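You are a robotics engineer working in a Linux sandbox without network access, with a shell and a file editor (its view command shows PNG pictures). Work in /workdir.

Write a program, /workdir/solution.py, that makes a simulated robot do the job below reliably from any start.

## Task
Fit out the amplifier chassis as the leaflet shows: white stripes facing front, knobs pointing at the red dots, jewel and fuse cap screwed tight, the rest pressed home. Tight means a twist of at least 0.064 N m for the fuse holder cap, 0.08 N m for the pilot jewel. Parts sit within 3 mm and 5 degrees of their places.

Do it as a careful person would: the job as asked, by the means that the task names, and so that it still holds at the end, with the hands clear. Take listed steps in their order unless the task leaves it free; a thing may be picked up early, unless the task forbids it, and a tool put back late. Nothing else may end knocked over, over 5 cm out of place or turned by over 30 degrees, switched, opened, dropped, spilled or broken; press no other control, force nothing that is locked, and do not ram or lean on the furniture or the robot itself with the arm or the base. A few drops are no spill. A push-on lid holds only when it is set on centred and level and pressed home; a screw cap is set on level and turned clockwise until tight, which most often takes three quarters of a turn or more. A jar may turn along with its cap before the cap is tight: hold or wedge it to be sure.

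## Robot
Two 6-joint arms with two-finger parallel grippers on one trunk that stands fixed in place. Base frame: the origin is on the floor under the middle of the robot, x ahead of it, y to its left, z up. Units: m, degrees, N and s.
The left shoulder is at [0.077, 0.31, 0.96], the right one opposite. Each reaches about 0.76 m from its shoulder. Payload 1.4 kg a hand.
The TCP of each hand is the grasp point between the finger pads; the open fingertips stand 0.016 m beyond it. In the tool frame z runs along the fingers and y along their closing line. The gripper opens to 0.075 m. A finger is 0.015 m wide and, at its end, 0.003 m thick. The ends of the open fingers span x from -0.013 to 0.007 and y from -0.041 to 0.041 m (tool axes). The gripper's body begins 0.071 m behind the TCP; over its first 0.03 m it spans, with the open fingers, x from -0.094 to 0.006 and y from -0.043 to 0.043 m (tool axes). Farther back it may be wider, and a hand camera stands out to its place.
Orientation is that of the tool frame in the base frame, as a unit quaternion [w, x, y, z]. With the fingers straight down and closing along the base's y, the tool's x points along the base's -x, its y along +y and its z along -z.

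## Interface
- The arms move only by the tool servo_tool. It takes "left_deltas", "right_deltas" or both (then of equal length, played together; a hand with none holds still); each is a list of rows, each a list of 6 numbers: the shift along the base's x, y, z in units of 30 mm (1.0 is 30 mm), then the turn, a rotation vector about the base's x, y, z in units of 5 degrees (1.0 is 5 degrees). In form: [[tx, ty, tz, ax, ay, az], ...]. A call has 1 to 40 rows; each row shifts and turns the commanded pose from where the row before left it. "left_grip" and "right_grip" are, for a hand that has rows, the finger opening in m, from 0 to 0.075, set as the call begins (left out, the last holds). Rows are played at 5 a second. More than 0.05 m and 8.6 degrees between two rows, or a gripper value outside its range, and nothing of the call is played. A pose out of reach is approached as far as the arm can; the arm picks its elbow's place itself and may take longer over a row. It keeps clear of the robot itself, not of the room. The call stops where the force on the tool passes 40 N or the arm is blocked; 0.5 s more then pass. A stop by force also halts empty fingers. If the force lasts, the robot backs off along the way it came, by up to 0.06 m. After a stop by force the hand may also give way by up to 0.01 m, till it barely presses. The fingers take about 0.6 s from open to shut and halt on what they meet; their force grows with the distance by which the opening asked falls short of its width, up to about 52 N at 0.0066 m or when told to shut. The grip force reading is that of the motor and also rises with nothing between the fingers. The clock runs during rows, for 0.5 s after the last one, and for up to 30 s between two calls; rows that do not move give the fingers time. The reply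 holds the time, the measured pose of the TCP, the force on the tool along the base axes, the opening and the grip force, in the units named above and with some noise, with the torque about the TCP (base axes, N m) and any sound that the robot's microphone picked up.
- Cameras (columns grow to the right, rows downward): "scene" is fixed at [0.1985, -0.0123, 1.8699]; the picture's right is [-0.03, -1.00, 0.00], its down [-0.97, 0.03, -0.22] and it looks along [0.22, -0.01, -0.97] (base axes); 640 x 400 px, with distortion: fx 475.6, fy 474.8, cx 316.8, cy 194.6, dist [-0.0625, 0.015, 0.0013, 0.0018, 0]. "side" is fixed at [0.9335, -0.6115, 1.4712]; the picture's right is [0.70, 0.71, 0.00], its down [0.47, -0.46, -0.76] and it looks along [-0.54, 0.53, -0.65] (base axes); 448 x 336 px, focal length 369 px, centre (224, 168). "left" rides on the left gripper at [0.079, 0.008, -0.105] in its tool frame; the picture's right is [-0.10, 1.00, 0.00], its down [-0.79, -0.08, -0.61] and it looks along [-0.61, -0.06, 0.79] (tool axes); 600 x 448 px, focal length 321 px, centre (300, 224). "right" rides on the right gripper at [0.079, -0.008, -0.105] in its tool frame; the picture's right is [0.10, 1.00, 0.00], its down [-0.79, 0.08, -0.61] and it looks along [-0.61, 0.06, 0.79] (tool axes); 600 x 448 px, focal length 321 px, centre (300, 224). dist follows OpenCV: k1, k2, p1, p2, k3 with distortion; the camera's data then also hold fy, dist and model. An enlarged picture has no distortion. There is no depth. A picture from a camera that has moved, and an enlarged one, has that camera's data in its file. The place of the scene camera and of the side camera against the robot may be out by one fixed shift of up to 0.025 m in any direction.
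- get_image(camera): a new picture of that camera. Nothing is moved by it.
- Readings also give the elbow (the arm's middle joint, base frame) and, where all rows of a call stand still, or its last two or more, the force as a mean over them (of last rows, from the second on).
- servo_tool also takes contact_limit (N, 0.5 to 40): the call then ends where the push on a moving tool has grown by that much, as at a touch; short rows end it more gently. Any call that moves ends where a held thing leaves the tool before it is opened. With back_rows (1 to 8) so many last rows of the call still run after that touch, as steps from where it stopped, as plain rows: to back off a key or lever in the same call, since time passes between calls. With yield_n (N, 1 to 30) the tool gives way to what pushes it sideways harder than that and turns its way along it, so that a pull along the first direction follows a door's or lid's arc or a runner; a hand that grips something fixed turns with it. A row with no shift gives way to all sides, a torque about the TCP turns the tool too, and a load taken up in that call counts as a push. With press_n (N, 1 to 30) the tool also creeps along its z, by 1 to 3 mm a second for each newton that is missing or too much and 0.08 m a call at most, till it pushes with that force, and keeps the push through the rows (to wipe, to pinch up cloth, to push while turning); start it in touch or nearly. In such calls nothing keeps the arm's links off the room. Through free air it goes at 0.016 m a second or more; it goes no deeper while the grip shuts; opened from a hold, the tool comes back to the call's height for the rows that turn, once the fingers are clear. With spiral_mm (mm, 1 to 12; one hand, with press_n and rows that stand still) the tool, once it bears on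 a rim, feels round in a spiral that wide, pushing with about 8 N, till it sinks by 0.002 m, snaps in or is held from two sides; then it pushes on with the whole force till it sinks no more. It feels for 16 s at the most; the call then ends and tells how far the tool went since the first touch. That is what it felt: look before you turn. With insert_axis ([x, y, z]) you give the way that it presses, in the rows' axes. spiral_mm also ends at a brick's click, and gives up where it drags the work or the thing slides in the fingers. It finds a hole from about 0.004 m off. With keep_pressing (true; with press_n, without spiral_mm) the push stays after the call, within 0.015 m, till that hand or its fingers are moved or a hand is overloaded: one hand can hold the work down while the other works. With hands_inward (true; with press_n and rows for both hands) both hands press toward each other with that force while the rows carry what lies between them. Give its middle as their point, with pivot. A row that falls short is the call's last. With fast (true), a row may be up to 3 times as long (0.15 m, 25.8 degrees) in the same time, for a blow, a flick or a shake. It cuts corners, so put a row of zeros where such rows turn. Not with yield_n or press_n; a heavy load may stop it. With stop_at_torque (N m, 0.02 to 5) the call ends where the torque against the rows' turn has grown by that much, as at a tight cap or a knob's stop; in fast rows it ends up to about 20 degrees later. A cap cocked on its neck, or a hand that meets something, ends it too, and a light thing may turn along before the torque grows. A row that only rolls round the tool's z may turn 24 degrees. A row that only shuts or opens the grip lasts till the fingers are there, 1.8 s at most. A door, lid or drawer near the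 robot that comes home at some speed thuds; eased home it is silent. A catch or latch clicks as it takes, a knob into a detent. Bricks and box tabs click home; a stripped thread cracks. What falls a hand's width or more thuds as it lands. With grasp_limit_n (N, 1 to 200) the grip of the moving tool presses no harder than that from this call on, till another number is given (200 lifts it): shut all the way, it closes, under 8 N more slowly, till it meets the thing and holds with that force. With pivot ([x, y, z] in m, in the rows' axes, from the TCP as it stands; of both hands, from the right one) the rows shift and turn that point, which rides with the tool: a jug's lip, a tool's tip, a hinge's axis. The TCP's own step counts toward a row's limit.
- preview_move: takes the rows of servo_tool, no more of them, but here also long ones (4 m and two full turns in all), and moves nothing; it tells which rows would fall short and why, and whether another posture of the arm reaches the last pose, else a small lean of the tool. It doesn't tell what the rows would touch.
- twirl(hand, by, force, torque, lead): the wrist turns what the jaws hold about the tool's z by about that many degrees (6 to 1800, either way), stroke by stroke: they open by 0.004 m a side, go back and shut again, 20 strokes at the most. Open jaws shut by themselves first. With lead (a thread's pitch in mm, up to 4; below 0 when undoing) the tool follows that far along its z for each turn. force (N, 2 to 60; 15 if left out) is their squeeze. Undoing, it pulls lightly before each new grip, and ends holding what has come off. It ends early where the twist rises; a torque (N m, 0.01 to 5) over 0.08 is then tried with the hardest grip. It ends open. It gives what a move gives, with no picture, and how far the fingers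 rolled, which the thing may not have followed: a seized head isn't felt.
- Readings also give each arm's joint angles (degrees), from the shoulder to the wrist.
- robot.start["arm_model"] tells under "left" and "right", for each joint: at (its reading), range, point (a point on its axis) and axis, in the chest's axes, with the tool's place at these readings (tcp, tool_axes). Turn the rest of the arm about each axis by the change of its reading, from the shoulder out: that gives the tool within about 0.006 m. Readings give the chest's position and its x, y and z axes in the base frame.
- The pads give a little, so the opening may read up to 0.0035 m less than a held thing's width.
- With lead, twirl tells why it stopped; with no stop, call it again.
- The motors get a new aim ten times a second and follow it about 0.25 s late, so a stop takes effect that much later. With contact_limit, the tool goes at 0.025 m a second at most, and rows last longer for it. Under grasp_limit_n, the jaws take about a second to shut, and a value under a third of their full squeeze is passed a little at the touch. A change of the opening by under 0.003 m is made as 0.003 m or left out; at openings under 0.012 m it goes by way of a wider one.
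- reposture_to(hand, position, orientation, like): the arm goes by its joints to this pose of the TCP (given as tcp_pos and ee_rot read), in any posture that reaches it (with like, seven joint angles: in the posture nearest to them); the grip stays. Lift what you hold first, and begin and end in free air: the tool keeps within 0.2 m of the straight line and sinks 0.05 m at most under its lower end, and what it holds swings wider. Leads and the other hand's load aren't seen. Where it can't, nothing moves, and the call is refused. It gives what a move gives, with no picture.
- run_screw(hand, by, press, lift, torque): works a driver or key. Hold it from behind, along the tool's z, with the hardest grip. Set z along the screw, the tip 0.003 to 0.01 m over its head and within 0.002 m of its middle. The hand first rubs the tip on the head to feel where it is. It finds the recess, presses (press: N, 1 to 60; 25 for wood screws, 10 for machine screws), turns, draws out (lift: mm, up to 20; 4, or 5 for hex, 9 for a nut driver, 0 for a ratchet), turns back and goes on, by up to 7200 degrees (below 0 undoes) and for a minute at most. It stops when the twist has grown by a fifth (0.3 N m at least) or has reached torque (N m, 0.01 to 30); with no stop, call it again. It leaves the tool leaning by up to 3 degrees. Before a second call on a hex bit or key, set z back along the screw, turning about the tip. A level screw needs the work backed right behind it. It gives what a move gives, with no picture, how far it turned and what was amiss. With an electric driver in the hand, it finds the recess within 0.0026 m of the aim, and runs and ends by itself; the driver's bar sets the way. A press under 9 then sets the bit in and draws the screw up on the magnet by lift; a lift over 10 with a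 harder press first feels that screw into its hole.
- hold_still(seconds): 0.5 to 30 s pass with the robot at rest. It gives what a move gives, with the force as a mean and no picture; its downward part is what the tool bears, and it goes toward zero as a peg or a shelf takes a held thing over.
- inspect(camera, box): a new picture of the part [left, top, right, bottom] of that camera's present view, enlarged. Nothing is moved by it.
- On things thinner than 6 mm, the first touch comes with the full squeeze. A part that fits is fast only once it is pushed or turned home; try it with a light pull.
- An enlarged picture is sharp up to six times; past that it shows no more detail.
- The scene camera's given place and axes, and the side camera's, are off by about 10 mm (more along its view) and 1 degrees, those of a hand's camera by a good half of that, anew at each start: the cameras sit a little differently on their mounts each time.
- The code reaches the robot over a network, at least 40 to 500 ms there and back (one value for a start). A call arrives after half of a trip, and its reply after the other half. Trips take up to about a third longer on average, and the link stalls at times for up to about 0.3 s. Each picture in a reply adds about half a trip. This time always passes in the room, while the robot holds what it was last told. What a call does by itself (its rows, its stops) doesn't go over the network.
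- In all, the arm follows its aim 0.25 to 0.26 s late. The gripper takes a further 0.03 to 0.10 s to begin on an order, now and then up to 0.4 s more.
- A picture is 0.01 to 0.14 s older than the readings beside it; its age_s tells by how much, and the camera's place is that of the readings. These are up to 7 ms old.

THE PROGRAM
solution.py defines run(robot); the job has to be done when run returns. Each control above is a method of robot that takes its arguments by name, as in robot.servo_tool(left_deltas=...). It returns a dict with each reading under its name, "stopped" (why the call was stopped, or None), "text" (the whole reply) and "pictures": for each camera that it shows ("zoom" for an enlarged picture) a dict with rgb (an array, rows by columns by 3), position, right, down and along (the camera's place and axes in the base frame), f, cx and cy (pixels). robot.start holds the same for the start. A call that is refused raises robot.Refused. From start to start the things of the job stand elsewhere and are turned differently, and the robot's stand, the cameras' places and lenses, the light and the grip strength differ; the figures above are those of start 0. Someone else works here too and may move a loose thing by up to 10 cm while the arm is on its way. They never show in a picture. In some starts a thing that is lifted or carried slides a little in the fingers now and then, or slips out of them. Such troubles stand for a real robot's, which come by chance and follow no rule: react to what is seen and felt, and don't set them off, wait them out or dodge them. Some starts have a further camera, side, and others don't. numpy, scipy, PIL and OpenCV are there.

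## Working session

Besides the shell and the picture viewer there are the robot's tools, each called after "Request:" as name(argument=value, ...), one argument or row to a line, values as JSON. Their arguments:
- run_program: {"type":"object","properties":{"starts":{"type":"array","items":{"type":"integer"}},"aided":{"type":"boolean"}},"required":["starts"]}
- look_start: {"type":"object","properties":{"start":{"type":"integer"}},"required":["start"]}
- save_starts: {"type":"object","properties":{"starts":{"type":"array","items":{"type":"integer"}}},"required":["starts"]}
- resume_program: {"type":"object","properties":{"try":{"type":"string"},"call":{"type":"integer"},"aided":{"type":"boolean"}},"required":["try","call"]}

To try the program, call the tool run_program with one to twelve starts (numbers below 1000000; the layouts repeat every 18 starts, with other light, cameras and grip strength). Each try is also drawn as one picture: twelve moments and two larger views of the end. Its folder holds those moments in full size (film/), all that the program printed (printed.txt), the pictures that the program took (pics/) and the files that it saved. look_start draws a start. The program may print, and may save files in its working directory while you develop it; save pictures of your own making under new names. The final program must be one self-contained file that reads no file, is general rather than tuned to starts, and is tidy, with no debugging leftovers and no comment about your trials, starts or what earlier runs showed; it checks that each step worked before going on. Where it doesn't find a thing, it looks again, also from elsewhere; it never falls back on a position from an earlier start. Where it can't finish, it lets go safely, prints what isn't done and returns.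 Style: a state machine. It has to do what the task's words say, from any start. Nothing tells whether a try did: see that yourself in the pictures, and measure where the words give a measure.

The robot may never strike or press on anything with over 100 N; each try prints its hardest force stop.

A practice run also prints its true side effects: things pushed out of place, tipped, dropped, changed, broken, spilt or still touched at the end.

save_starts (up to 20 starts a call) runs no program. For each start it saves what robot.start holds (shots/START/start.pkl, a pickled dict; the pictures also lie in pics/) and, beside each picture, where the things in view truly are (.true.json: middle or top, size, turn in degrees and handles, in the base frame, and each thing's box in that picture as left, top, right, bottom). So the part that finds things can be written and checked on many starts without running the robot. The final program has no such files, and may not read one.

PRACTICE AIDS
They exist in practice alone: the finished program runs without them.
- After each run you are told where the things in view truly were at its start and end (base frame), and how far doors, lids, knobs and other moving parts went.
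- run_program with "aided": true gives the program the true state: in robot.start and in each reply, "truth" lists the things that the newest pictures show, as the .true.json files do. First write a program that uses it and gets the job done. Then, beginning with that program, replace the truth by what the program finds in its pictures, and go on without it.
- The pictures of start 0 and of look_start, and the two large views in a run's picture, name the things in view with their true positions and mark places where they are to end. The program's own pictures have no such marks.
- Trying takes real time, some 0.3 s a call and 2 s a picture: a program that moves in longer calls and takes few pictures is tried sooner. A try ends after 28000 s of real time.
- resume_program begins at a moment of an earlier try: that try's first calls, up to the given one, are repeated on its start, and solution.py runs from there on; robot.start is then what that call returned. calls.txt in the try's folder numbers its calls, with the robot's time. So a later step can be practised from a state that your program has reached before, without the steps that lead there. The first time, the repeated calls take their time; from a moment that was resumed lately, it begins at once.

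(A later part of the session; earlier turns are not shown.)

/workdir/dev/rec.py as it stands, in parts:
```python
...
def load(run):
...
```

```bash
cd /workdir; cat src/55_bench.py src/00_head.py
```

```text
# ---------------------------------------------------------------------------------------------
# The bench: where everything is
# ---------------------------------------------------------------------------------------------

# Where a part's foot is when it stands in a hole of the left or the right tray, in that tray's frame.
TRAY_HOLES = {
    RECTIFIER: [(0, x, y, 5) for x in (94, 14) for y in (-45, 45)],
    POWER: [(0, x, y, 5) for x in (94, 14) for y in (-45, 45)],
    CAPACITOR: [(0, x, y, 6) for x in (94, 14) for y in (-45, 45)],
    PREAMP: [(0, -75.5, y, 10) for y in (-60, 0, 60)],
    FUSE: [(1, -25.4, 60, 5)],
    BULB: [(1, -25.4, -20, 7)],
}
COUNTS = {CAPACITOR: 1, RECTIFIER: 1, POWER: 2, SHIELD: 3, JEWEL: 1, KNOB: 3, CAP: 1, PREAMP: 3, BULB: 1, FUSE: 1}


@dataclass(eq=False)
class Part:
    """One part, with the close pictures that show it where it is and the tool poses that failed to take it.

    It has no pose while it is carried or lost.
    """
    kind: Kind
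    pose: np.ndarray = None
    taken_from: np.ndarray = None
    pictures: list = field(default_factory=list)
    failures: list = field(default_factory=list)

    @property
    def handled(self):
        return self.taken_from is not None

    def moved(self, pose):
        self.pose, self.pictures = pose, []


@dataclass(eq=False)
class Socket:
    """Where a part goes, and how high its foot is on the rim, surely inside, free to be let go, and home.

    It is `fast` once the part has snapped in or has been screwed tight, and `done` once that has been checked.
    `screwed` is how far the part has been screwed in, and `angle` how far it was last seen turned from its place.
    """
    kind: Kind
    x: float
    y: float
    rim: float
    inside: float
    free: float
    home: float
    part: Part = None
    fast: bool = False
    done: bool = False
    screwed: float = 0.0
    angle: float = 0.0

    def pose(self, height):
        return shift(self.x, self.y, height)

    def holds(self, pose):
        """Whether a part at that pose is in the socket."""
        return upright(pose) and pose[2, 3] < self.inside and np.hypot(*pose[:2, 3] - (self.x, self.y)) < 3 * MM

    def take(self, part, pose):
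        self.part, self.screwed, part.failures = part, 0.0, []
        part.moved(self.pose(self.home + MM) @ turn(2, heading(pose)))


def leaflet():
    """The sockets in the order of the leaflet."""
    steps = [
        (RECTIFIER, OCTAL_SOCKETS[:1], 12.5, 8, 2, 1),
        (POWER, OCTAL_SOCKETS[1:3], 12.5, 8, 2, 1),
        (PREAMP, NOVAL_SOCKETS, 9, 6, 3, 2),
        (SHIELD, NOVAL_SOCKETS, 56, 30, 3, 1),
        (BULB, [PILOT], 10, 6, 2, 1),
        (FUSE, [FUSE_HOLDER], 10, 3, -4, -12),
        (CAPACITOR, OCTAL_SOCKETS[3:], 12.5, 9, 2, 1),
        (JEWEL, [PILOT], 10, 7.8, 7, 4),
        (CAP, [FUSE_HOLDER], 10, 7.8, 7, 4),
        (KNOB, SHAFTS, 13.5, 9, 4, 3),
    ]
    return [Socket(kind, *MM * np.array([*place, *heights])) for kind, places, *heights in steps for place in places]


def plausible(match):
    """Whether a match is good enough to tell that a part is there."""
    return match.share > .3 and match.edges > .08 and match.edges + .3 * match.colours > .2


def sharp(match):
    """Whether a match is good enough to place a part that is known to be there."""
    return match.share > .15 and match.edges > .11


class Bench:
    def __init__(self):
        self.trays = [shift(-.097, .305 * side, TABLE) for side in SIDES.values()]
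        self.parts = [Part(kind) for kind, count in COUNTS.items() for _ in range(count)]
        self.sockets = leaflet()
        self.clutter = []
        self.ghosts = []  # kinds and poses of parts that a closer look did not bear out
        self.mistaken = False  # whether there is a new one of these
        self.first = None  # the first picture from above
        self.changed = None  # where the latest one differs from that, or shows nothing

    def loose(self, kind=None):
        """The parts, or those of one kind, that are in no socket."""
        seated = [socket.part for socket in self.sockets]
        return [part for part in self.parts if part not in seated and kind in (None, part.kind)]

    def lost(self, kind=None):
        """Those of them that have no pose; first the ones that have been in a hand."""
        return sorted((part for part in self.loose(kind) if part.pose is None), key=lambda part: not part.handled)

    @property
    def floors(self):
        return [Solid.box((-137.5, -92.5, 0), (137.5, 92.5, 16), tray) for tray in self.trays] + [PLATE]

    def part_solids(self, but=None):
        parts = [part for part in self.parts if part is not but and part.pose is not None]
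        return [solid for part in parts for solid in part.kind.solids(part.pose)]

    def solids(self, but=None):
        """Everything but one part."""
        return CHASSIS + self.floors[:2] + self.clutter + self.part_solids(but)

    def reframe(self, motion):
        """Takes what is not on the chassis over into another frame."""
        self.trays, self.ghosts = [motion @ tray for tray in self.trays], []
        for part in self.loose():
            part.moved(None if part.pose is None else motion @ part.pose)

    def find_trays(self, picture):
        spread = np.diag([.005, .005, 0, 0, 0, .015])[[0, 1, 5]]
        for index, tray in enumerate(self.trays):
            matches = [fit(TRAY_KIND, tray, reach * spread, [picture], CHASSIS, colour=30, rounds=6) for reach in (1, 3, 10)]
            match = max(matches, key=lambda match: match.score)
            if match.edges > .22:
                self.trays[index] = match.pose

    def bare(self, picture):
        """A mask of where the picture shows the table, the trays or the top plate, if not a part still sought."""
        view = picture.view
        mask = np.zeros(picture.shown.shape, np.float32)
        view.paint(mask, TABLE_TOP.top(), 1)
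        for floor in self.floors:
            view.paint(mask, floor.corners(1.5 * MM), 0)
            view.paint(mask, floor.top(), 1)
        labels = [Solid.box((-137, -52, 16), (-118, 52, 16), tray) for tray in self.trays]
        sheets = [LEAFLET.moved(shift(y=y)) for y in (-.035, .035)]
        for solid in FITTINGS + sheets + labels + self.part_solids():
            view.paint(mask, solid.corners(MM), 0)
        for *centre, radius in picture.balls:
            if view.depth(centre) > .05:
                cv2.circle(mask, view.project(centre).astype(int), int((radius + 8 * MM) * view.focal / view.depth(centre)), 0, -1)
        return mask * picture.shown

    def find_clutter(self, picture):
        """Notes whatever else lies on the table, such as the plugs of the test leads, as low boxes."""
        mask = ((picture.ground < .2) & (self.bare(picture) > 0)).astype(np.uint8)
        for floor in self.floors:
            picture.view.paint(mask, floor.corners(8 * MM), 0)
        mask = cv2.morphologyEx(mask, cv2.MORPH_OPEN, np.ones((9, 9), np.uint8))
        self.clutter = []
        for outline in cv2.findContours(mask, cv2.RETR_EXTERNAL, cv2.CHAIN_APPROX_SIMPLE)[0]:
            points = picture.view.on_level(outline[:, 0], TABLE + 5 * MM)[:, :2]
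            middle, size, angle = cv2.minAreaRect(points.astype(np.float32))
            if min(size) < .02:
                self.clutter.append(Solid(shift(*middle, TABLE) @ turn(2, angle * DEG), np.r_[np.array(size) / 2, 9 * MM]))

    def search(self, part, picture, mask=1, hints=()):
        """The best match for a part whose pose is not known: in the picture, where a mask is set, or at a hinted pose."""
        kind, solids, mask = part.kind, self.solids(), self.bare(picture) * mask
        guesses = (guess for guess in candidates(kind, picture, mask, self.floors) if self.possible(part, guess))
        options = [fit_resting(kind, guess, [picture], solids, self.floors) for guess in (*hints, *islice(guesses, 5))]
        self.options = options  #DEV
        options = list(filter(plausible, options))
        for tray, *place in TRAY_HOLES.get(kind, ()):
            hole = self.trays[tray] @ shift(*MM * np.array(place))
            match = judge(kind, hole, [picture], solids, blur=MM)
            if match.share > .3 and match.colours > (-.4 if kind is FUSE else -.1):
                match = fit(kind, hole, freedom(kind, hole, .5 * MM, 0), [picture], solids, rounds=2)
                if sharp(match) if kind is FUSE else plausible(match):  # a fuse has little colour of its own
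                    match.score += .03
                    options = [other for other in options if length(other.pose[:2, 3] - hole[:2, 3]) > .015] + [match]
        return max((match for match in options if self.possible(part, match.pose)), key=lambda match: match.score, default=None)

    def possible(self, part, pose):
        """Whether a part has room to rest at a pose, and what has been seen so far leaves it open that it does."""
        kind, middle = part.kind, part.kind.middle(pose)
        core = carry_balls(pose, kind.balls * (1, 1, 1, .3))
        if middle[0] < TABLE_TOP.bounds()[0][0] or .88 < abs(pose[2, 2]) < .99 or clearance(core, FITTINGS + self.part_solids()) <= 0:
            return False
        if any(other is kind and upright(ghost) == upright(pose) and length(kind.middle(ghost) - middle) < kind.radius
               for other, ghost in self.ghosts):
            return False
        if not part.handled or length(kind.middle(part.taken_from) - middle) < kind.length / 2:
            return True
        first, middle = self.first, middle[None]
        return not first.read(1 - self.changed, middle[None]).any() or hidden(middle, first.view.eye, self.solids(), first.balls).any()

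    def update(self, picture):
        """Forgets the loose parts that the picture does not show where they were, and seeks all that are lost.

        After one part has been mistaken, it also reconsiders those that have not been seen from close up.
        """
        self.first = self.first or picture
        changes = cv2.GaussianBlur(picture.colours - self.first.colours, (0, 0), 1.5) * (1, 2, 2)
        self.changed = cv2.dilate(np.uint8((length(changes) > .17) | (picture.shown == 0)), np.ones((15, 15), np.uint8))
        hints = {part: [part.pose] for part in self.loose() if part.pose is not None}
        for part in hints:
            match = judge(part.kind, part.pose, [picture], self.solids(part), blur=MM)
            if match.share > .5 and (not plausible(match) or (self.mistaken and not part.pictures)):
                trace(f"  gone {part.kind.name} e{match.edges:.2f} c{match.colours:.2f} s{match.share:.2f}")  #DEV
                part.moved(None)
        self.mistaken = False
        for part in self.lost():
            match = self.search(part, picture, self.changed, hints.get(part, ())) if part in hints or part.handled else None
            match = match or self.search(part, picture)
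            part.moved(match and match.pose)
            record("search", part.kind, None, match, [picture])  #DEV

    def doubt(self, part):
        """Takes it that a part is not where it seemed to be."""
        self.ghosts.append((part.kind, part.pose))
        self.mistaken = True
        part.moved(None)

    def refit(self, part, pictures):
        """The match of a loose part near its pose, be it in a hole, on a socket or resting on a floor."""
        kind, pose, solids = part.kind, part.pose, self.solids(part)
        if upright(pose) and abs(lowered(kind, pose, self.floors)[2, 3] - pose[2, 3]) > 3 * MM:
            return fit(kind, pose, freedom(kind, pose, 1.5 * MM, 0), pictures, solids)
        return fit_resting(kind, pose, pictures, solids, self.floors)

    def places(self):
        """A grid of points where a loose part could lie."""
        points = np.stack(np.meshgrid(np.arange(-.26, .16, .02), np.arange(-.56, .57, .02), 0), -1).reshape(-1, 3)
        points[:, 2] = level(points, self.floors) + .012
        points = points[(points[:, 0] < .125) | (np.abs(points[:, 1]) > .2)]
        return points[clearance(np.c_[points, np.zeros(len(points))][:, None], FITTINGS) > 5 * MM]


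"""Fit out the amplifier chassis in the order of the leaflet.

All poses are 4 x 4 matrices in the frame of the chassis: origin in the middle of its top plate,
x to the back, y to the left, z up. The lettering on the plate ties every camera, and through the
hand cameras both arms, to that frame. Lengths are in metres and angles in radians.
"""
import base64
import zlib
from contextlib import suppress
from dataclasses import dataclass, field
from itertools import islice

import cv2
import numpy as np
from scipy.optimize import least_squares

MM = 1e-3
DEG = np.pi / 180
UP = np.array([0.0, 0.0, 1.0])
SIDES = {"left": 1, "right": -1}


class Trouble(Exception):
    """A step did not work out; the state machine looks again and goes on from what it sees."""


class Stopped(Trouble):
    """The robot cut a move short."""


def trace(*args):  #DEV
    pass  #DEV


def record(*args, **more):  #DEV
    pass  #DEV


# ---------------------------------------------------------------------------------------------
# Rigid motions
# ---------------------------------------------------------------------------------------------

def unit(v):
    return v / np.maximum(np.linalg.norm(v, axis=-1, keepdims=True), 1e-12)


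def wrap(angle):
    return (angle + np.pi) % (2 * np.pi) - np.pi


def length(v):
    return np.linalg.norm(v, axis=-1)


def rotation(vector):
    vector = np.asarray(vector, float)
    angle = length(vector)[..., None, None]
    skew = np.cross(np.eye(3), unit(vector)[..., None, :])
    return np.eye(3) + np.sin(angle) * skew + (1 - np.cos(angle)) * skew @ skew


def rotation_vector(matrix):
    skew = np.array([matrix[2, 1] - matrix[1, 2], matrix[0, 2] - matrix[2, 0], matrix[1, 0] - matrix[0, 1]]) / 2
    sine = np.linalg.norm(skew)
    return skew * np.arctan2(sine, (np.trace(matrix[:3, :3]) - 1) / 2) / max(sine, 1e-12)


def frame(axes=np.eye(3), origin=(0, 0, 0)):
    """Pose(s) from axes (as columns) and origin."""
    axes, origin = np.asarray(axes, float), np.asarray(origin, float)
    pose = np.zeros(np.broadcast_shapes(axes.shape[:-2], origin.shape[:-1]) + (4, 4))
    pose[..., :3, :3], pose[..., :3, 3], pose[..., 3, 3] = axes, origin, 1
    return pose


def turn(axis, angle):
    """Pose(s) of a turn about the axis with that index."""
    angle = np.asarray(angle, float)
    pose = np.tile(np.eye(4), angle.shape + (1, 1))
    i, j = (axis + 1) % 3, (axis + 2) % 3
    pose[..., i, i] = pose[..., j, j] = np.cos(angle)
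    pose[..., j, i], pose[..., i, j] = np.sin(angle), -np.sin(angle)
    return pose


def shift(x=0.0, y=0.0, z=0.0):
    return frame(origin=np.stack(np.broadcast_arrays(x, y, z), -1))


def nudge(six):
    """Pose from a shift and a rotation vector."""
    return frame(rotation(six[3:]), six[:3])


def invert(pose):
    axes = np.swapaxes(pose[..., :3, :3], -1, -2)
    return frame(axes, -(axes @ pose[..., :3, 3:])[..., 0])


def carry(pose, points):
    """Points given in the frame of the pose(s), in the outer frame."""
    points = np.asarray(points, float)
    moved = points @ np.swapaxes(pose[..., :3, :3], -1, -2)
    return moved + (pose[..., :3, 3] if points.ndim == 1 else pose[..., None, :3, 3])


def gap(start, end):
    """Shift and rotation vector, both in the outer axes, that lead from one pose to another."""
    return np.r_[end[:3, 3] - start[:3, 3], rotation_vector(end[:3, :3] @ start[:3, :3].T)]


def advance(pose, six):
    """The pose after a shift and a turn about its own origin, both in the outer axes."""
    return frame(rotation(six[..., 3:]) @ pose[..., :3, :3], pose[..., :3, 3] + six[..., :3])


def heading(pose):
    return np.arctan2(pose[..., 1, 0], pose[..., 0, 0])
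```

```bash
cd /workdir; cat dev/scen.py; echo ------; cat dev/sl.py; echo ------; cat dev/ed.py; for r in runs/*_start{21,28,39,46,57,64,100,111,118,129}; do echo $r; grep -h -E '^drag|plan tube shield' $r/trace.txt 2>/dev/null | cut -c1-260 | head -8; done
```

```text
from rec import *
import time
S0=pickle.load(open('/workdir/shots/0/start.pkl','rb'))
class R0: start=S0
def scene(yc,seated=6,trays=((-97,305,0),(-97,-305,0))):
    arms=[Arm(R0,s) for s in SIDES]
    for a in arms: a.model=ArmModel(shift(-.585,-yc,-.797)@a.origin,a.model.nominal_mount)
    B=Bench(); B.trays=[shift(x*MM,y*MM,TABLE)@turn(2,a*DEG) for x,y,a in trays]
    for s in B.sockets[:seated]: s.take(B.loose(s.kind)[0],np.eye(4))
    return arms,B
def lying(kind,x,y,yaw,B):
    return lowered(kind,shift(x*MM,y*MM,0)@turn(2,yaw*DEG)@turn(1,90*DEG)@shift(z=-kind.length/2),B.floors)
G={k:Grasps.of(k) for k in COUNTS}
------
from scen import *
for yc in (.15,0.05,-.05):
    arms,B=scene(yc,8); part=B.loose(SHIELD)[0]
    for y in (-194,-198.5):
        row=[]
        for x in (-120,-100,-80,-60,-40,-20,0,36,60,70,80,90):
            part.pose=lying(SHIELD,x,y,0,B)
            row.append(min(rate_picks(a,G[SHIELD],part,B)[1].min() for a in arms))
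        print(yc,y,np.round(row,1))
arms,B=scene(.15,8); part=B.loose(SHIELD)[0]
for y in (-200,-204,-208,-215,-225):
    row=[]
    for x in (70,80,90):
        part.pose=lying(SHIELD,x,y,0,B); row.append(min(rate_picks(a,G[SHIELD],part,B)[1].min() for a in arms))
    print(y,np.round(row,1))
------
def edit(p,*pairs):
    p='/workdir/'+p; s=open(p).read()
    for a,b in pairs:
        assert s.count(a)==1,(p,a,s.count(a)); s=s.replace(a,b)
    open(p,'w').write(s)
def between(p,a,b,new):
    p='/workdir/'+p; s=open(p).read(); i=s.index(a); j=s.index(b,i+1) if b else len(s); open(p,'w').write(s[:i]+new+s[j:])
runs/023_start21
runs/028_start21
runs/024_start28
runs/030_start39
runs/030_start46
plan tube shield [  -5. -384.  -27.] right slant 42 tool [-4.  0. 30.] roll -0.00 start 0.24 total 2.80 via [-210.   50.  -27.] [0. 0. 1.]
plan tube shield [-208.   50.  -27.] left slant 35 tool [-1.  0. 41.] roll 0.00 start 0.05 total 0.39 direct
plan tube shield [  97. -219.  -44.] right slant 130 tool [-8.  0.  6.] roll -0.34 start 2.80 total 6.38 via [-210.    0.  -45.] [0.5 0.9 0. ]
plan tube shield [  97. -219.  -44.] right slant 49 tool [-8.  0. 59.] roll -0.17 start 1.34 total 4.19 via [-210. -150.  -27.] [0. 0. 1.]
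plan tube shield [ 102. -223.  -43.] right slant 130 tool [-8.  0.  6.] roll -0.17 start 1.12 total 4.70 via [-210.    0.  -45.] [0.5 0.9 0. ]
plan tube shield [ 102. -225.  -44.] right slant 49 tool [-8.  0. 59.] roll -0.17 start 1.11 total 3.96 via [-210. -150.  -27.] [0. 0. 1.]
plan tube shield [-209. -152.  -27.] left slant 35 tool [-1.  0. 41.] roll 0.00 start 0.05 total 0.39 direct
drag 11.5@[33.  1.  0.] 12.4@[58.  2.  0.] 5.3@[83.  3.  0.] 3.4@[33. -2.  0.] 2.9@[58. -4.  0.] 3.3@[83. -6.  0.] 11.8@[33.  5.  0.] 12.8@[57.  8.  0.] 10.7@[-33.  -1.   0.] 3.0@[-58.  -2.   0.] 3.7@[-83.  -3.   0.] 4.0@[-108.   -4.    0.] 3.6@[-133.   -5.   
runs/031_start57
plan tube shield [  20. -283.  -28.] right slant 42 tool [-4.  0. 56.] roll -0.00 start 0.27 total 2.77 via [-210. -150.  -27.] [0. 0. 1.]
plan tube shield [-209. -150.  -27.] left slant 28 tool [-0.  0. 41.] roll 0.00 start 0.05 total 0.31 direct
plan tube shield [  50. -365.  -30.] right slant 35 tool [-3.  0. 57.] roll -0.00 start 0.31 total 2.81 via [-210. -150.  -27.] [0. 0. 1.]
plan tube shield [-209. -151.  -27.] left slant 28 tool [-0.  0. 27.] roll 0.00 start 0.05 total 0.33 direct
drag 12.0@[33.  1.  0.] 13.2@[58.  2.  0.] 4.6@[33. -2.  0.] 3.9@[58. -4.  0.] 12.3@[33.  4.  0.]
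plan tube shield [  69. -198.  -44.] right slant 120 tool [-11.   0.  34.] roll 0.50 start 3.98 total 8.34 via [-210. -100.  -45.] [0.5 0.9 0. ]
plan tube shield [-207. -102.  -44.] left slant 56 tool [-5.  0. 29.] roll -0.00 start 0.40 total 1.14 direct
runs/031_start64
plan tube shield [  -4. -384.  -27.] right slant 49 tool [-5.  0. 56.] roll 0.17 start 0.32 total 2.87 via [-175. -100.  -27.] [0. 0. 1.]
plan tube shield [-173. -102.  -27.] left slant 35 tool [-1.  0. 41.] roll 0.00 start 0.05 total 0.39 direct
plan tube shield [  98. -219.  -44.] right slant 49 tool [-8.  0. 59.] roll -0.17 start 1.23 total 4.17 via [-175. -100.  -27.] [0. 0. 1.]
plan tube shield [-175.  -99.  -27.] left slant 42 tool [-1.  0. 41.] roll 0.00 start 0.05 total 0.48 direct
drag 11.5@[33.  1.  0.] 12.4@[58.  2.  0.] 5.4@[83.  3.  0.] 4.1@[33. -2.  0.] 3.1@[58. -4.  0.] 3.1@[83. -5.  0.] 11.8@[33.  5.  0.] 10.7@[-33.  -1.   0.] 2.7@[-58.  -2.   0.] 3.3@[-83.  -3.   0.] 3.7@[-108.   -4.    0.] 3.7@[-133.   -5.    0.] 11.0@[-33.   2
plan tube shield [ -44. -194.  -44.] right slant 90 tool [-10.   0.  31.] roll -0.01 start 0.97 total 4.89 via [-210. -100.  -45.] [-0.9  0.5  0. ]
plan tube shield [-211. -103.  -44.] right slant 56 tool [-5.  0. 43.] roll -0.00 start 0.25 total 1.00 direct
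runs/034_start100
plan tube shield [  -4. -385.  -28.] right slant 42 tool [-4.  0. 56.] roll 0.17 start 0.30 total 2.84 via [-210. -100.  -27.] [0. 0. 1.]
plan tube shield [-209. -103.  -27.] left slant 35 tool [-1.  0. 41.] roll 0.00 start 0.05 total 0.39 direct
plan tube shield [  98. -219.  -44.] right slant 49 tool [-8.  0. 59.] roll -0.17 start 1.35 total 4.28 via [-175. -100.  -27.] [0. 0. 1.]
plan tube shield [-174. -100.  -27.] left slant 42 tool [-1.  0. 41.] roll 0.00 start 0.05 total 0.48 direct
drag 11.5@[33.  1.  0.] 12.4@[58.  2.  0.] 5.4@[83.  3.  0.] 3.4@[33. -2.  0.] 2.9@[58. -4.  0.] 3.4@[83. -6.  0.] 11.8@[33.  5.  0.] 12.8@[57.  8.  0.] 10.7@[-33.  -1.   0.] 2.7@[-58.  -2.   0.] 3.6@[-83.  -3.   0.] 4.0@[-108.   -4.    0.] 3.4@[-133.   -5.   
plan tube shield [ -62. -194.  -44.] right slant 90 tool [-6.  0. 31.] roll -0.00 start 1.02 total 4.73 via [-210. -100.  -45.] [-0.9  0.5  0. ]
plan tube shield [-218. -115.  -43.] right slant 56 tool [-5.  0. 43.] roll 0.00 start 0.22 total 0.96 direct
runs/034_start111
plan tube shield [  20. -282.  -28.] right slant 42 tool [-4.  0. 56.] roll -0.00 start 0.24 total 2.73 via [-210. -150.  -27.] [0. 0. 1.]
plan tube shield [  -6. -266.  -28.] left slant 42 tool [-7.  0. 59.] roll -0.17 start 1.42 total 2.88 direct
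plan tube shield [  50. -366.  -30.] right slant 35 tool [-3.  0. 57.] roll -0.00 start 0.29 total 2.79 via [-210. -150.  -27.] [0. 0. 1.]
plan tube shield [-209. -149.  -27.] left slant 28 tool [-0.  0. 27.] roll 0.00 start 0.05 total 0.33 direct
plan tube shield [  36. -198.  -44.] right slant 120 tool [-11.   0.  46.] roll 0.50 start 4.14 total 8.50 via [-210. -100.  -45.] [0.5 0.9 0. ]
plan tube shield [-211.  -98.  -44.] left slant 63 tool [-5.  0. 15.] roll 0.00 start 0.19 total 1.12 direct
runs/035_start118
plan tube shield [  -5. -384.  -28.] right slant 42 tool [-4.  0. 56.] roll 0.17 start 0.29 total 2.84 via [-210. -100.  -27.] [0. 0. 1.]
plan tube shield [-206.  -99.  -27.] left slant 35 tool [-1.  0. 41.] roll 0.00 start 0.05 total 0.39 direct
plan tube shield [  97. -219.  -44.] right slant 49 tool [-8.  0. 59.] roll -0.17 start 1.35 total 4.30 via [-175. -100.  -27.] [0. 0. 1.]
plan tube shield [-173.  -98.  -27.] left slant 42 tool [-1.  0. 41.] roll 0.00 start 0.05 total 0.48 direct
drag 3.9@[33.  1.  0.] 4.0@[58.  2.  0.] 4.8@[83.  2.  0.] 2.4@[33. -3.  0.] 2.5@[58. -4.  0.] 2.7@[83. -6.  0.] 11.8@[33.  4.  0.] 12.8@[57.  8.  0.] 4.2@[-33.  -1.   0.] 3.2@[-58.  -2.   0.] 3.1@[-83.  -2.   0.] 3.2@[-108.   -3.    0.] 4.4@[-33.   3.   0.] 2
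plan tube shield [ -39. -196.  -44.] right slant 90 tool [-10.   0.  31.] roll 0.00 start 1.09 total 5.01 via [-210. -100.  -45.] [-0.9  0.5  0. ]
plan tube shield [-217. -110.  -44.] right slant 56 tool [-5.  0. 43.] roll -0.00 start 0.26 total 1.00 direct
runs/036_start118
runs/037_start118
runs/038_start129
plan tube shield [  19. -283.  -28.] left slant 35 tool [-6.  0. 60.] roll -0.17 start 1.58 total 2.34 direct
plan tube shield [  50. -366.  -30.] right slant 35 tool [-3.  0. 57.] roll -0.00 start 0.29 total 2.79 via [-210. -150.  -27.] [0. 0. 1.]
plan tube shield [-208. -151.  -27.] left slant 28 tool [-0.  0. 27.] roll 0.00 start 0.05 total 0.33 direct
drag 12.0@[33.  0.  0.] 6.0@[58.  1.  0.] 3.6@[33. -3.  0.] 3.3@[58. -6.  0.] 12.3@[33.  4.  0.] 13.6@[58.  7.  0.] 13.0@[-33.  -0.   0.] 12.6@[-33.   3.   0.]
drag
drag
drag
drag
```

```bash
cd /workdir; cat src/50_robot.py | sed -n 95,320p
```

```text
        """The robot's level base frame, as far as this camera's given place tells it."""
        level = turn(2, heading(self.pose @ invert(self.whole.pose)))
        return shift(*self.pose[:3, 3] - carry(level, self.whole.eye)) @ level


class HandCamera(Camera):
    def __init__(self, robot, arm):
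        super().__init__(robot, arm.side)
        self.arm = arm

    def place(self, read=None):
        if read is not None:
            self.arm.track(read @ invert(self.arm.model.nominal_mount))
        return self.arm.tool @ self.arm.model.mount


class Arm:
    """One arm with its gripper and its camera, moved and read in true poses."""
    ROW = np.array([.03] * 3 + [5 * DEG] * 3)

    def __init__(self, robot, side):
        self.robot, self.side = robot, side
        self.origin = shift(.06, .3 * SIDES[side], .96)
        self.rest = np.array([80 * SIDES[side], -5, 75, 60, 0, 0]) * DEG
        self.camera = HandCamera(robot, self)
        self.q, self.lag, self.snaps = None, np.zeros(6), 0
        self.read(robot.start)
        self.aim, self.opening = self.reading, self.width
        self.model = ArmModel(ROUGH_BASE @ self.origin, invert(self.aim) @ self.camera.whole.pose)

    def read(self, reply):
        w, *axis = reply[self.side + "_ee_rot"]
        angle = 2 * np.arctan2(np.linalg.norm(axis), w)
        self.reply, self.width = reply, reply[self.side + "_grip_width"]
        self.snaps += any("heard" in line and "snap" in line for line in reply["text"].splitlines())
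        self.track(frame(rotation(unit(np.array(axis)) * angle), reply[self.side + "_tcp_pos"]))

    def track(self, reading):
        q = inverse(invert(self.origin) @ reading)
        if self.q is not None:
            self.lag = np.clip(self.lag + q - self.q, -ArmModel.BACKLASH, ArmModel.BACKLASH)
        self.q, self.reading = q, reading

    @property
    def tool(self):
        return self.model.tool(self.q, self.lag)

    @property
    def aimed(self):
        return inverse(invert(self.origin) @ self.aim)

    @property
    def parked(self):
        return np.abs(self.q - self.rest).max() < 5 * DEG

    @property
    def beam(self):
        return BEAM.moved(self.model.base @ invert(self.origin))

    def play(self, steps, grip=None, **options):
        """Plays steps of the aim, given in the robot's axes; the robot takes shifts in tenths of a millimetre."""
        steps = np.array(steps)
        steps[:, :3] = np.diff(steps[:, :3].cumsum(0).round(4), axis=0, prepend=0)
        if grip is not None:
            self.opening = options[self.side + "_grip"] = float(np.clip(grip, 0, .075))
        for first in range(0, len(steps), 40):
            rows = steps[first:first + 40]
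            self.read(self.robot.servo_tool(**{self.side + "_deltas": (rows / self.ROW).tolist()}, **options))
            for row in rows:
                self.aim = advance(self.aim, row)
            short = [line for line in self.reply["text"].splitlines() if "out of reach" in line]
            reason = self.reply["stopped"] or "".join(short)  # a row that falls short ends the call too
            if reason:
                self.regain()
                raise Stopped(reason)

    def regain(self):
        """Sets the aim to where the arm is; a stop, or many rows, leave it at an unknown place nearby."""
        self.aim, reply = self.reading, self.reply
        try:
            self.read(self.robot.reposture_to(hand=self.side, position=reply[self.side + "_tcp_pos"],
                                              orientation=reply[self.side + "_ee_rot"], like=reply[self.side + "_joint angles"]))
        except self.robot.Refused as refusal:  #DEV
            trace("refused", refusal)  #DEV
        except self.robot.Refused:
            pass

    def steps_through(self, angles, stretch=1):
        """Steps of the aim through these motor angles."""
        aims = [self.aim, *(self.origin @ forward(np.asarray(angles)))]
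        steps = []
        for before, after in zip(aims, aims[1:]):
            step = gap(before, after)
            count = int(max(length(step[:3]) / .048, length(step[3:]) / (8.4 * DEG)) / stretch) + 1
            steps += [step / count] * count
        return steps

    def follow(self, waypoints, **options):
        """Moves through motor angles along straight lines between them, easing in and out."""
        angles = np.array([self.q, *waypoints])
        fine = np.concatenate([np.linspace(a, b, 12, endpoint=False) for a, b in zip(angles, angles[1:])] + [angles[-1:]])
        tools = forward(fine)
        lengths = [max(length(step[:3]) / .044, length(step[3:]) / (7.8 * DEG), 1e-6) for step in map(gap, tools, tools[1:])]
        along = np.r_[0, np.cumsum(lengths)]
        speeds = np.ones(int(along[-1]) + 2)
        speeds[[0, -1]] = .5
        stations = np.cumsum(speeds) / speeds.sum() * along[-1]
        self.play(self.steps_through(np.stack([np.interp(stations, along, joint) for joint in fine.T], -1)), **options)

    def glide(self, tool, speed=.06, slack=0.0):
        """Moves along a straight line to a true pose."""
        start = self.tool
        whole = gap(start, tool)
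        count = int(max(length(whole[:3]), .25 * length(whole[3:])) / (.2 * speed)) + 1
        tools = advance(start, np.linspace(0, whole, count + 1)[1:])
        self.play(self.steps_through(self.model.motor_angles(tools) + slack))

    def approach(self, tool, way, distances):
        """Closes in on a true pose along `way`; tells by how much the joints trail their aim in doing so."""
        slack = np.zeros(6)
        for index, distance in enumerate(distances):
            station = shift(*-way * distance) @ tool
            aim = self.model.motor_angles(station) + slack
            self.play(self.steps_through([(self.aimed + aim) / 2, aim]))
            trace(f"    approach {distance / MM:.0f} off", (gap(station, self.tool) / np.repeat([MM, DEG], 3)).round(1))  #DEV
            if index and length(gap(self.tool, station)[:3]) > 8 * MM:
                raise Trouble("something is in the hand's way")
            slack += (self.aimed - self.q + self.lag - slack) * (.7 if index else 1)
        return slack

    def settle(self, tool, tolerance=MM, tries=2):
        """Shifts the aim till the tool rests at a true pose; tells how far it is still off; its height counts less."""
        def miss():
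            return length(gap(self.tool, tool)[:3] * (1, 1, .5))

        for _ in range(tries):
            if miss() > tolerance:
                change = self.model.motor_angles(tool) - self.model.motor_angles(self.tool)
                self.play(self.steps_through([self.aimed + .8 * change]))
        return miss()

    def give(self, q, force, point):
        """How far the aim has to lie beyond the motor angles q for the hand to press with forces at a point."""
        axes, lever = self.model.base[:3, :3], point - self.model.tool(q)[:3, 3]
        return np.concatenate([force @ axes, np.cross(lever, force) @ axes], -1) @ jacobian(q) / STIFFNESS

    def shove(self, q, force, point):
        """Presses down briefly, leaning the push only as far as the soft joints need to bear it."""
        lean = np.stack(np.meshgrid(*[np.linspace(-.5, .5, 21)] * 2), -1).reshape(-1, 2)
        give = self.give(q, force * np.c_[lean, -np.ones(len(lean))], point)
        strain = np.maximum((np.abs(give) / MOST_GIVE).max(1), 1) - np.minimum(joint_room(q + give), 0) / (10 * DEG)
        best = np.argmin(strain + 4 * (lean ** 2).sum(1))
        trace(f"  shove {force} lean {lean[best]} give {(give[best] / DEG).round(1)} room {joint_room(q + give[best]) / DEG:.0f}")  #DEV
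        self.play(self.steps_through(q + np.outer((.2, .4, .4, 1, 1, .4, .03), give[best]), 3), fast=True)

    def grip(self, opening, force=200):
        self.play([np.zeros(6)] * (1 if opening else 2), opening, grasp_limit_n=force)

    def balls(self, q, load=None, opening=None):
        """Balls that fill the fingers, the rest of the hand, what it holds and the arm at these motor angles."""
        hand = np.vstack([finger_balls(self.width if opening is None else opening), BODY, np.zeros((0, 4)) if load is None else load])
        return np.concatenate([carry_balls(self.model.tool(q), hand), arm_balls(self.model.base, q)], -2)

    def solids(self, margin=.035):
        """The room that the other arm has to leave this one."""
        balls = [] if self.parked else self.balls(self.q)
        return [Solid.cylinder(shift(*centre), radius + margin, -radius - margin, radius + margin)
                for *centre, radius in balls if radius != 19 * MM and (radius > .01 or radius < 2 * MM)]

    def route(self, goal, solids, load=None, opening=None, preferred=()):
        """Waypoints to motor angles that keep off the solids, the more so the farther from both ends; or None."""
        ends, solids = self.balls(np.array([self.q, goal]), load, opening), [*solids, self.beam]
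        tight = clearance(ends, solids)

        def clear(*vias, margin=.018):
            q = [np.linspace(a, b, 2 + int(np.abs(b - a).max() / (1.5 * DEG))) for a, b in zip(vias, vias[1:])]
            balls = self.balls(np.concatenate(q), load, opening)
            away = length(balls[:, None, 0, :3] - ends[:, 0, :3])
            return (clearance(balls, solids, .03) >= np.minimum((tight + .15 * away).min(1) - 1.5 * MM, margin)).all()

        def travel(vias):
            return np.abs(np.diff([self.q, *vias, goal], axis=0) * (1, 1, 1, .7, .7, .4)).sum()

        if joint_room(goal) < -2 * DEG:
            return None
        for vias in preferred:
            if joint_room(vias).min() > DEG and clear(self.q, *vias, goal, margin=.028):
                return [*vias, goal]
        rises = np.outer((0, 4, 8, 13, 19, 26, 35), (0, -1, 0, .6, 0, 0))
        swerves = np.random.default_rng(0).normal((0, -15, 10, 5, 0, 0), (8, 10, 15, 15, 12, 8), (40, 6))
        for detours in (rises[:1], rises, np.vstack([rises, swerves])):
            firsts, lasts = ([via for via in np.clip(end + detours * DEG, JOINT_LOW + DEG, JOINT_HIGH - DEG) if clear(end, via)]
                             for end in (self.q, goal))
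            pairs = sorted(((first, last) for first in firsts for last in lasts), key=travel)
            for first, last in pairs[:50] + pairs[50::8]:
                if clear(first, last):
                    return [first, last, goal]
        return None

    def move(self, goal, solids, load=None, opening=None, preferred=()):
        route = self.route(goal, solids, load, opening, preferred)
        if not route:
            raise Trouble("no clear way for the arm")
        self.follow(route, grip=opening)

    def outlooks(self, target, distances, solids, aside=(12 * DEG, 24 * DEG), count=8000):
        """Motor angles at which the camera has the target beside the fingers, and where the camera is then."""
        low, high = (-np.pi, 0, -np.pi, aside[0], distances[0]), (np.pi, 70 * DEG, np.pi, aside[1], distances[1])
        yaw, pitch, roll, tilt, distance = np.random.default_rng(0).uniform(low, high, (count, 5)).T
        axes = turn(2, yaw) @ turn(1, np.pi - pitch) @ turn(2, roll)
        cameras = axes @ self.model.mount @ turn(0, tilt)
        eyes = target - cameras[:, :3, 2] * distance[:, None]
        q = self.model.motor_angles(shift(*(eyes - cameras[:, :3, 3]).T) @ axes)
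        able = (joint_room(q) > 8 * DEG) & (np.abs(q[:, 4]) < 62 * DEG) & (np.abs(q[:, 5]) < 95 * DEG)
        able[able] = clearance(self.balls(q[able]), [*solids, self.beam], .04) > .03
        return q[able], eyes[able]

    def sight(self, view, found):
        """Corrects the arm's model by a pose of its camera that the lettering has given."""
        if found:
            self.model.learn(self.q, self.lag, *found[:2])
            self.camera.balance(view.at(found[0]))
```

```bash
cd /workdir/dev; cat rec.py | head -60; grep -n -i -E 'tray' ../runs/038_start129/trace.txt | head -5; python3 - <<'E'
import json,glob
for s in (3,10):
    f=glob.glob(f'/workdir/shots/{s}/**/*scene*.true.json',recursive=True)[0]
    d=json.load(open(f))
    for t in (d if isinstance(d,list) else d.get('things',d)):
        if any(k in t['name'] for k in ('shield','chassis','tray')): print(s,{k:v for k,v in t.items() if k!='box'})
E
```

```text
import sys,pickle,os,glob
sys.path.insert(0,'/workdir/dev')
from sol import *
import sol
np.set_printoptions(precision=3,suppress=True,linewidth=170)
def load(run):
    out=[]
    with open(f'/workdir/runs/{run}/records.pkl','rb') as f:
        while True:
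            try: r=pickle.load(f)
            except EOFError: break
            r['run']=run; r['K']=KINDS[r['kind']]
            if 'solids' in r: r['solids']=[Solid(*s) for s in r['solids']]
            out.append(r)
    return out
import functools
@functools.cache
def names(run):
    calls=[int(l.split()[0]) for l in open(f'/workdir/runs/{run}/calls.txt') if 'inspect' in l]
    return dict(zip(calls,sorted(glob.glob(f'/workdir/runs/{run}/pics/*_zoom.png'),key=lambda p:int(os.path.basename(p).split('_')[0]))))
def view_of(r,p):
    t=p['tag']; d=f'/workdir/runs/{r["run"]}/'
    path=d+t if isinstance(t,str) else names(r['run'])[t]
    return View(cv2.imread(path)[...,::-1].copy(),p['focal'],p['centre'],p['pose'])
def pictures(r): return [Picture(view_of(r,p),p['white'],p['balls']) for p in r['pics']]
def draw(view,kind,pose,scale=1,color=(0,255,0),img=None,solids=()):
    if img is None: img=cv2.resize(view.rgb,None,fx=scale,fy=scale,interpolation=cv2.INTER_CUBIC)
    if pose is not None:
        L=Look(Picture(view,np.array([200,200,200.])),kind,pose)
        for u,v in (view.project(carry(pose,L.points))+.5)*scale-.5: cv2.circle(img,(int(round(u)),int(round(v))),1,color,-1)
    for s in solids:
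        pts=s.corners()
        for u,v in (view.project(pts)+.5)*scale-.5:
            if abs(u)<5000 and abs(v)<5000: cv2.circle(img,(int(round(u)),int(round(v))),1,(255,255,0),-1)
    return img
def upright_img(view,img):
    return img[::-1,::-1] if view.pose[2,1]>0 else img
def montage(imgs,cols,w=600,h=448,path='/workdir/dev/v/a.png'):
    rows=(len(imgs)+cols-1)//cols; M=np.zeros((rows*h,cols*w,3),np.uint8)
    for i,im in enumerate(imgs):
        s=min(w/im.shape[1],h/im.shape[0]); im=cv2.resize(np.ascontiguousarray(im),None,fx=s,fy=s,interpolation=cv2.INTER_AREA)
        M[i//cols*h:i//cols*h+im.shape[0],i%cols*w:i%cols*w+im.shape[1]]=im[:h,:w]
    cv2.imwrite(path,M[...,::-1])
if __name__=='__main__':
    run=sys.argv[1]; ns=[int(x) for x in sys.argv[2:]]
    R=load(run)
    if not ns:
        print([(r['name'],r['n']) for r in R if r['name'] in('held','seated','seen')]); sys.exit()
    imgs=[]
    for r in R:
        if r['n'] in ns and r['name']!='refit':
            for p in r['pics']:
                v=view_of(r,p); im=draw(v,r['K'],r['match'] and r['match']['pose'],solids=FITTINGS[2:])
                im=np.ascontiguousarray(upright_img(v,im)); cv2.putText(im,f"{r['name']} {r['n']}",(5,20),0,.6,(255,255,0),2); imgs.append(im)
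    montage(imgs,min(3,len(imgs)))
3 {'name': 'tube shield', 'centre': [0.62, -0.046, 0.753], 'size': [0.027, 0.027, 0.062], 'yaw': 93.0, 'tilt': 90, 'foot_top_z': [0.734, 0.773]}
3 {'name': 'tube shield', 'centre': [0.605, -0.132, 0.769], 'size': [0.027, 0.027, 0.062], 'yaw': 90.0, 'tilt': 89, 'foot_top_z': [0.752, 0.787]}
3 {'name': 'tube shield', 'centre': [0.635, -0.215, 0.769], 'size': [0.027, 0.027, 0.062], 'yaw': -58.0, 'tilt': 87, 'foot_top_z': [0.75, 0.787]}
10 {'name': 'tube shield', 'centre': [0.682, -0.169, 0.754], 'size': [0.027, 0.027, 0.062], 'yaw': -116.0, 'tilt': 90, 'foot_top_z': [0.74, 0.767]}
10 {'name': 'tube shield', 'centre': [0.603, -0.148, 0.754], 'size': [0.027, 0.027, 0.062], 'yaw': 92.0, 'tilt': 90, 'foot_top_z': [0.734, 0.773]}
10 {'name': 'tube shield', 'centre': [0.58, -0.335, 0.769], 'size': [0.027, 0.027, 0.062], 'yaw': 137.0, 'tilt': 91, 'foot_top_z': [0.752, 0.786]}
```

```bash
cd /workdir; ls runs/038_start129 | head -50 | tr '\n' ' '; grep -n -E '^==|^drag|^plan|^!!' runs/038_start129/trace.txt | sed -n '95,135p' | cut -c1-150; python3 - <<'E'
import cv2,glob
fs=sorted(glob.glob('/workdir/runs/038_start129/map*.jpg'))
print(len(fs),fs[:3])
a=cv2.imread(fs[0]); print(a.shape); cv2.imwrite('/workdir/dev/v/a.png',a)
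E
```

```text
calls.txt film film.png map1000.jpg map1014.jpg map1097.jpg map1111.jpg map300.jpg map567.jpg map61.jpg map669.jpg map683.jpg map697.jpg map711.jpg map725.jpg map735.jpg map749.jpg map806.jpg map816.jpg map830.jpg map844.jpg map880.jpg map944.jpg map958.jpg map990.jpg pics printed.txt records.pkl solution.py trace.txt 531:== tick_off tube shield #634 t=844
532:== survey tube shield #634 t=844
534:== choose tube shield #647 t=855
535:== drag tube shield #647 t=855
539:== choose tube shield #649 t=864
540:== drag tube shield #649 t=864
541:drag 12.0@[33.  0.  0.] 6.0@[58.  1.  0.] 3.6@[33. -3.  0.] 3.3@[58. -6.  0.] 12.3@[33.  4.  0.] 13.6@[58.  7.  0.] 13.0@[-33.  -0.   0.] 12.6@[-3
546:== survey tube shield #658 t=882
549:== choose tube shield #669 t=888
552:== drag tube shield #670 t=888
556:== choose tube shield #672 t=901
557:== drag tube shield #672 t=901
558:drag
559:== survey tube shield #672 t=901
578:== choose tube shield #683 t=910
581:== drag tube shield #684 t=910
585:== choose tube shield #686 t=934
586:== drag tube shield #686 t=934
587:drag
588:== survey tube shield #686 t=934
607:== choose tube shield #697 t=942
610:== drag tube shield #698 t=942
614:== choose tube shield #700 t=966
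615:== drag tube shield #700 t=966
616:drag
617:== survey tube shield #700 t=966
636:== choose tube shield #711 t=975
639:== drag tube shield #712 t=975
643:== choose tube shield #714 t=999
644:== drag tube shield #714 t=999
645:drag
646:== survey tube shield #714 t=999
665:== choose tube shield #725 t=1007
668:== survey tube shield #726 t=1007
687:== choose tube shield #735 t=1007
690:== drag tube shield #736 t=1007
694:== choose tube shield #738 t=1040
695:== drag tube shield #738 t=1040
696:drag
697:== survey tube shield #738 t=1040
716:== choose tube shield #749 t=1049
22 ['/workdir/runs/038_start129/map1000.jpg', '/workdir/runs/038_start129/map1014.jpg', '/workdir/runs/038_start129/map1097.jpg']
(460, 1240, 3)
```

```bash
cd /workdir; python3 - <<'E'
import cv2,numpy as np
a=cv2.imread('/workdir/runs/038_start129/map61.jpg'); b=cv2.imread('/workdir/runs/038_start129/map669.jpg')
cv2.imwrite('/workdir/dev/v/a.png',np.vstack([a,b]))
E
```

```text
(no output)
```

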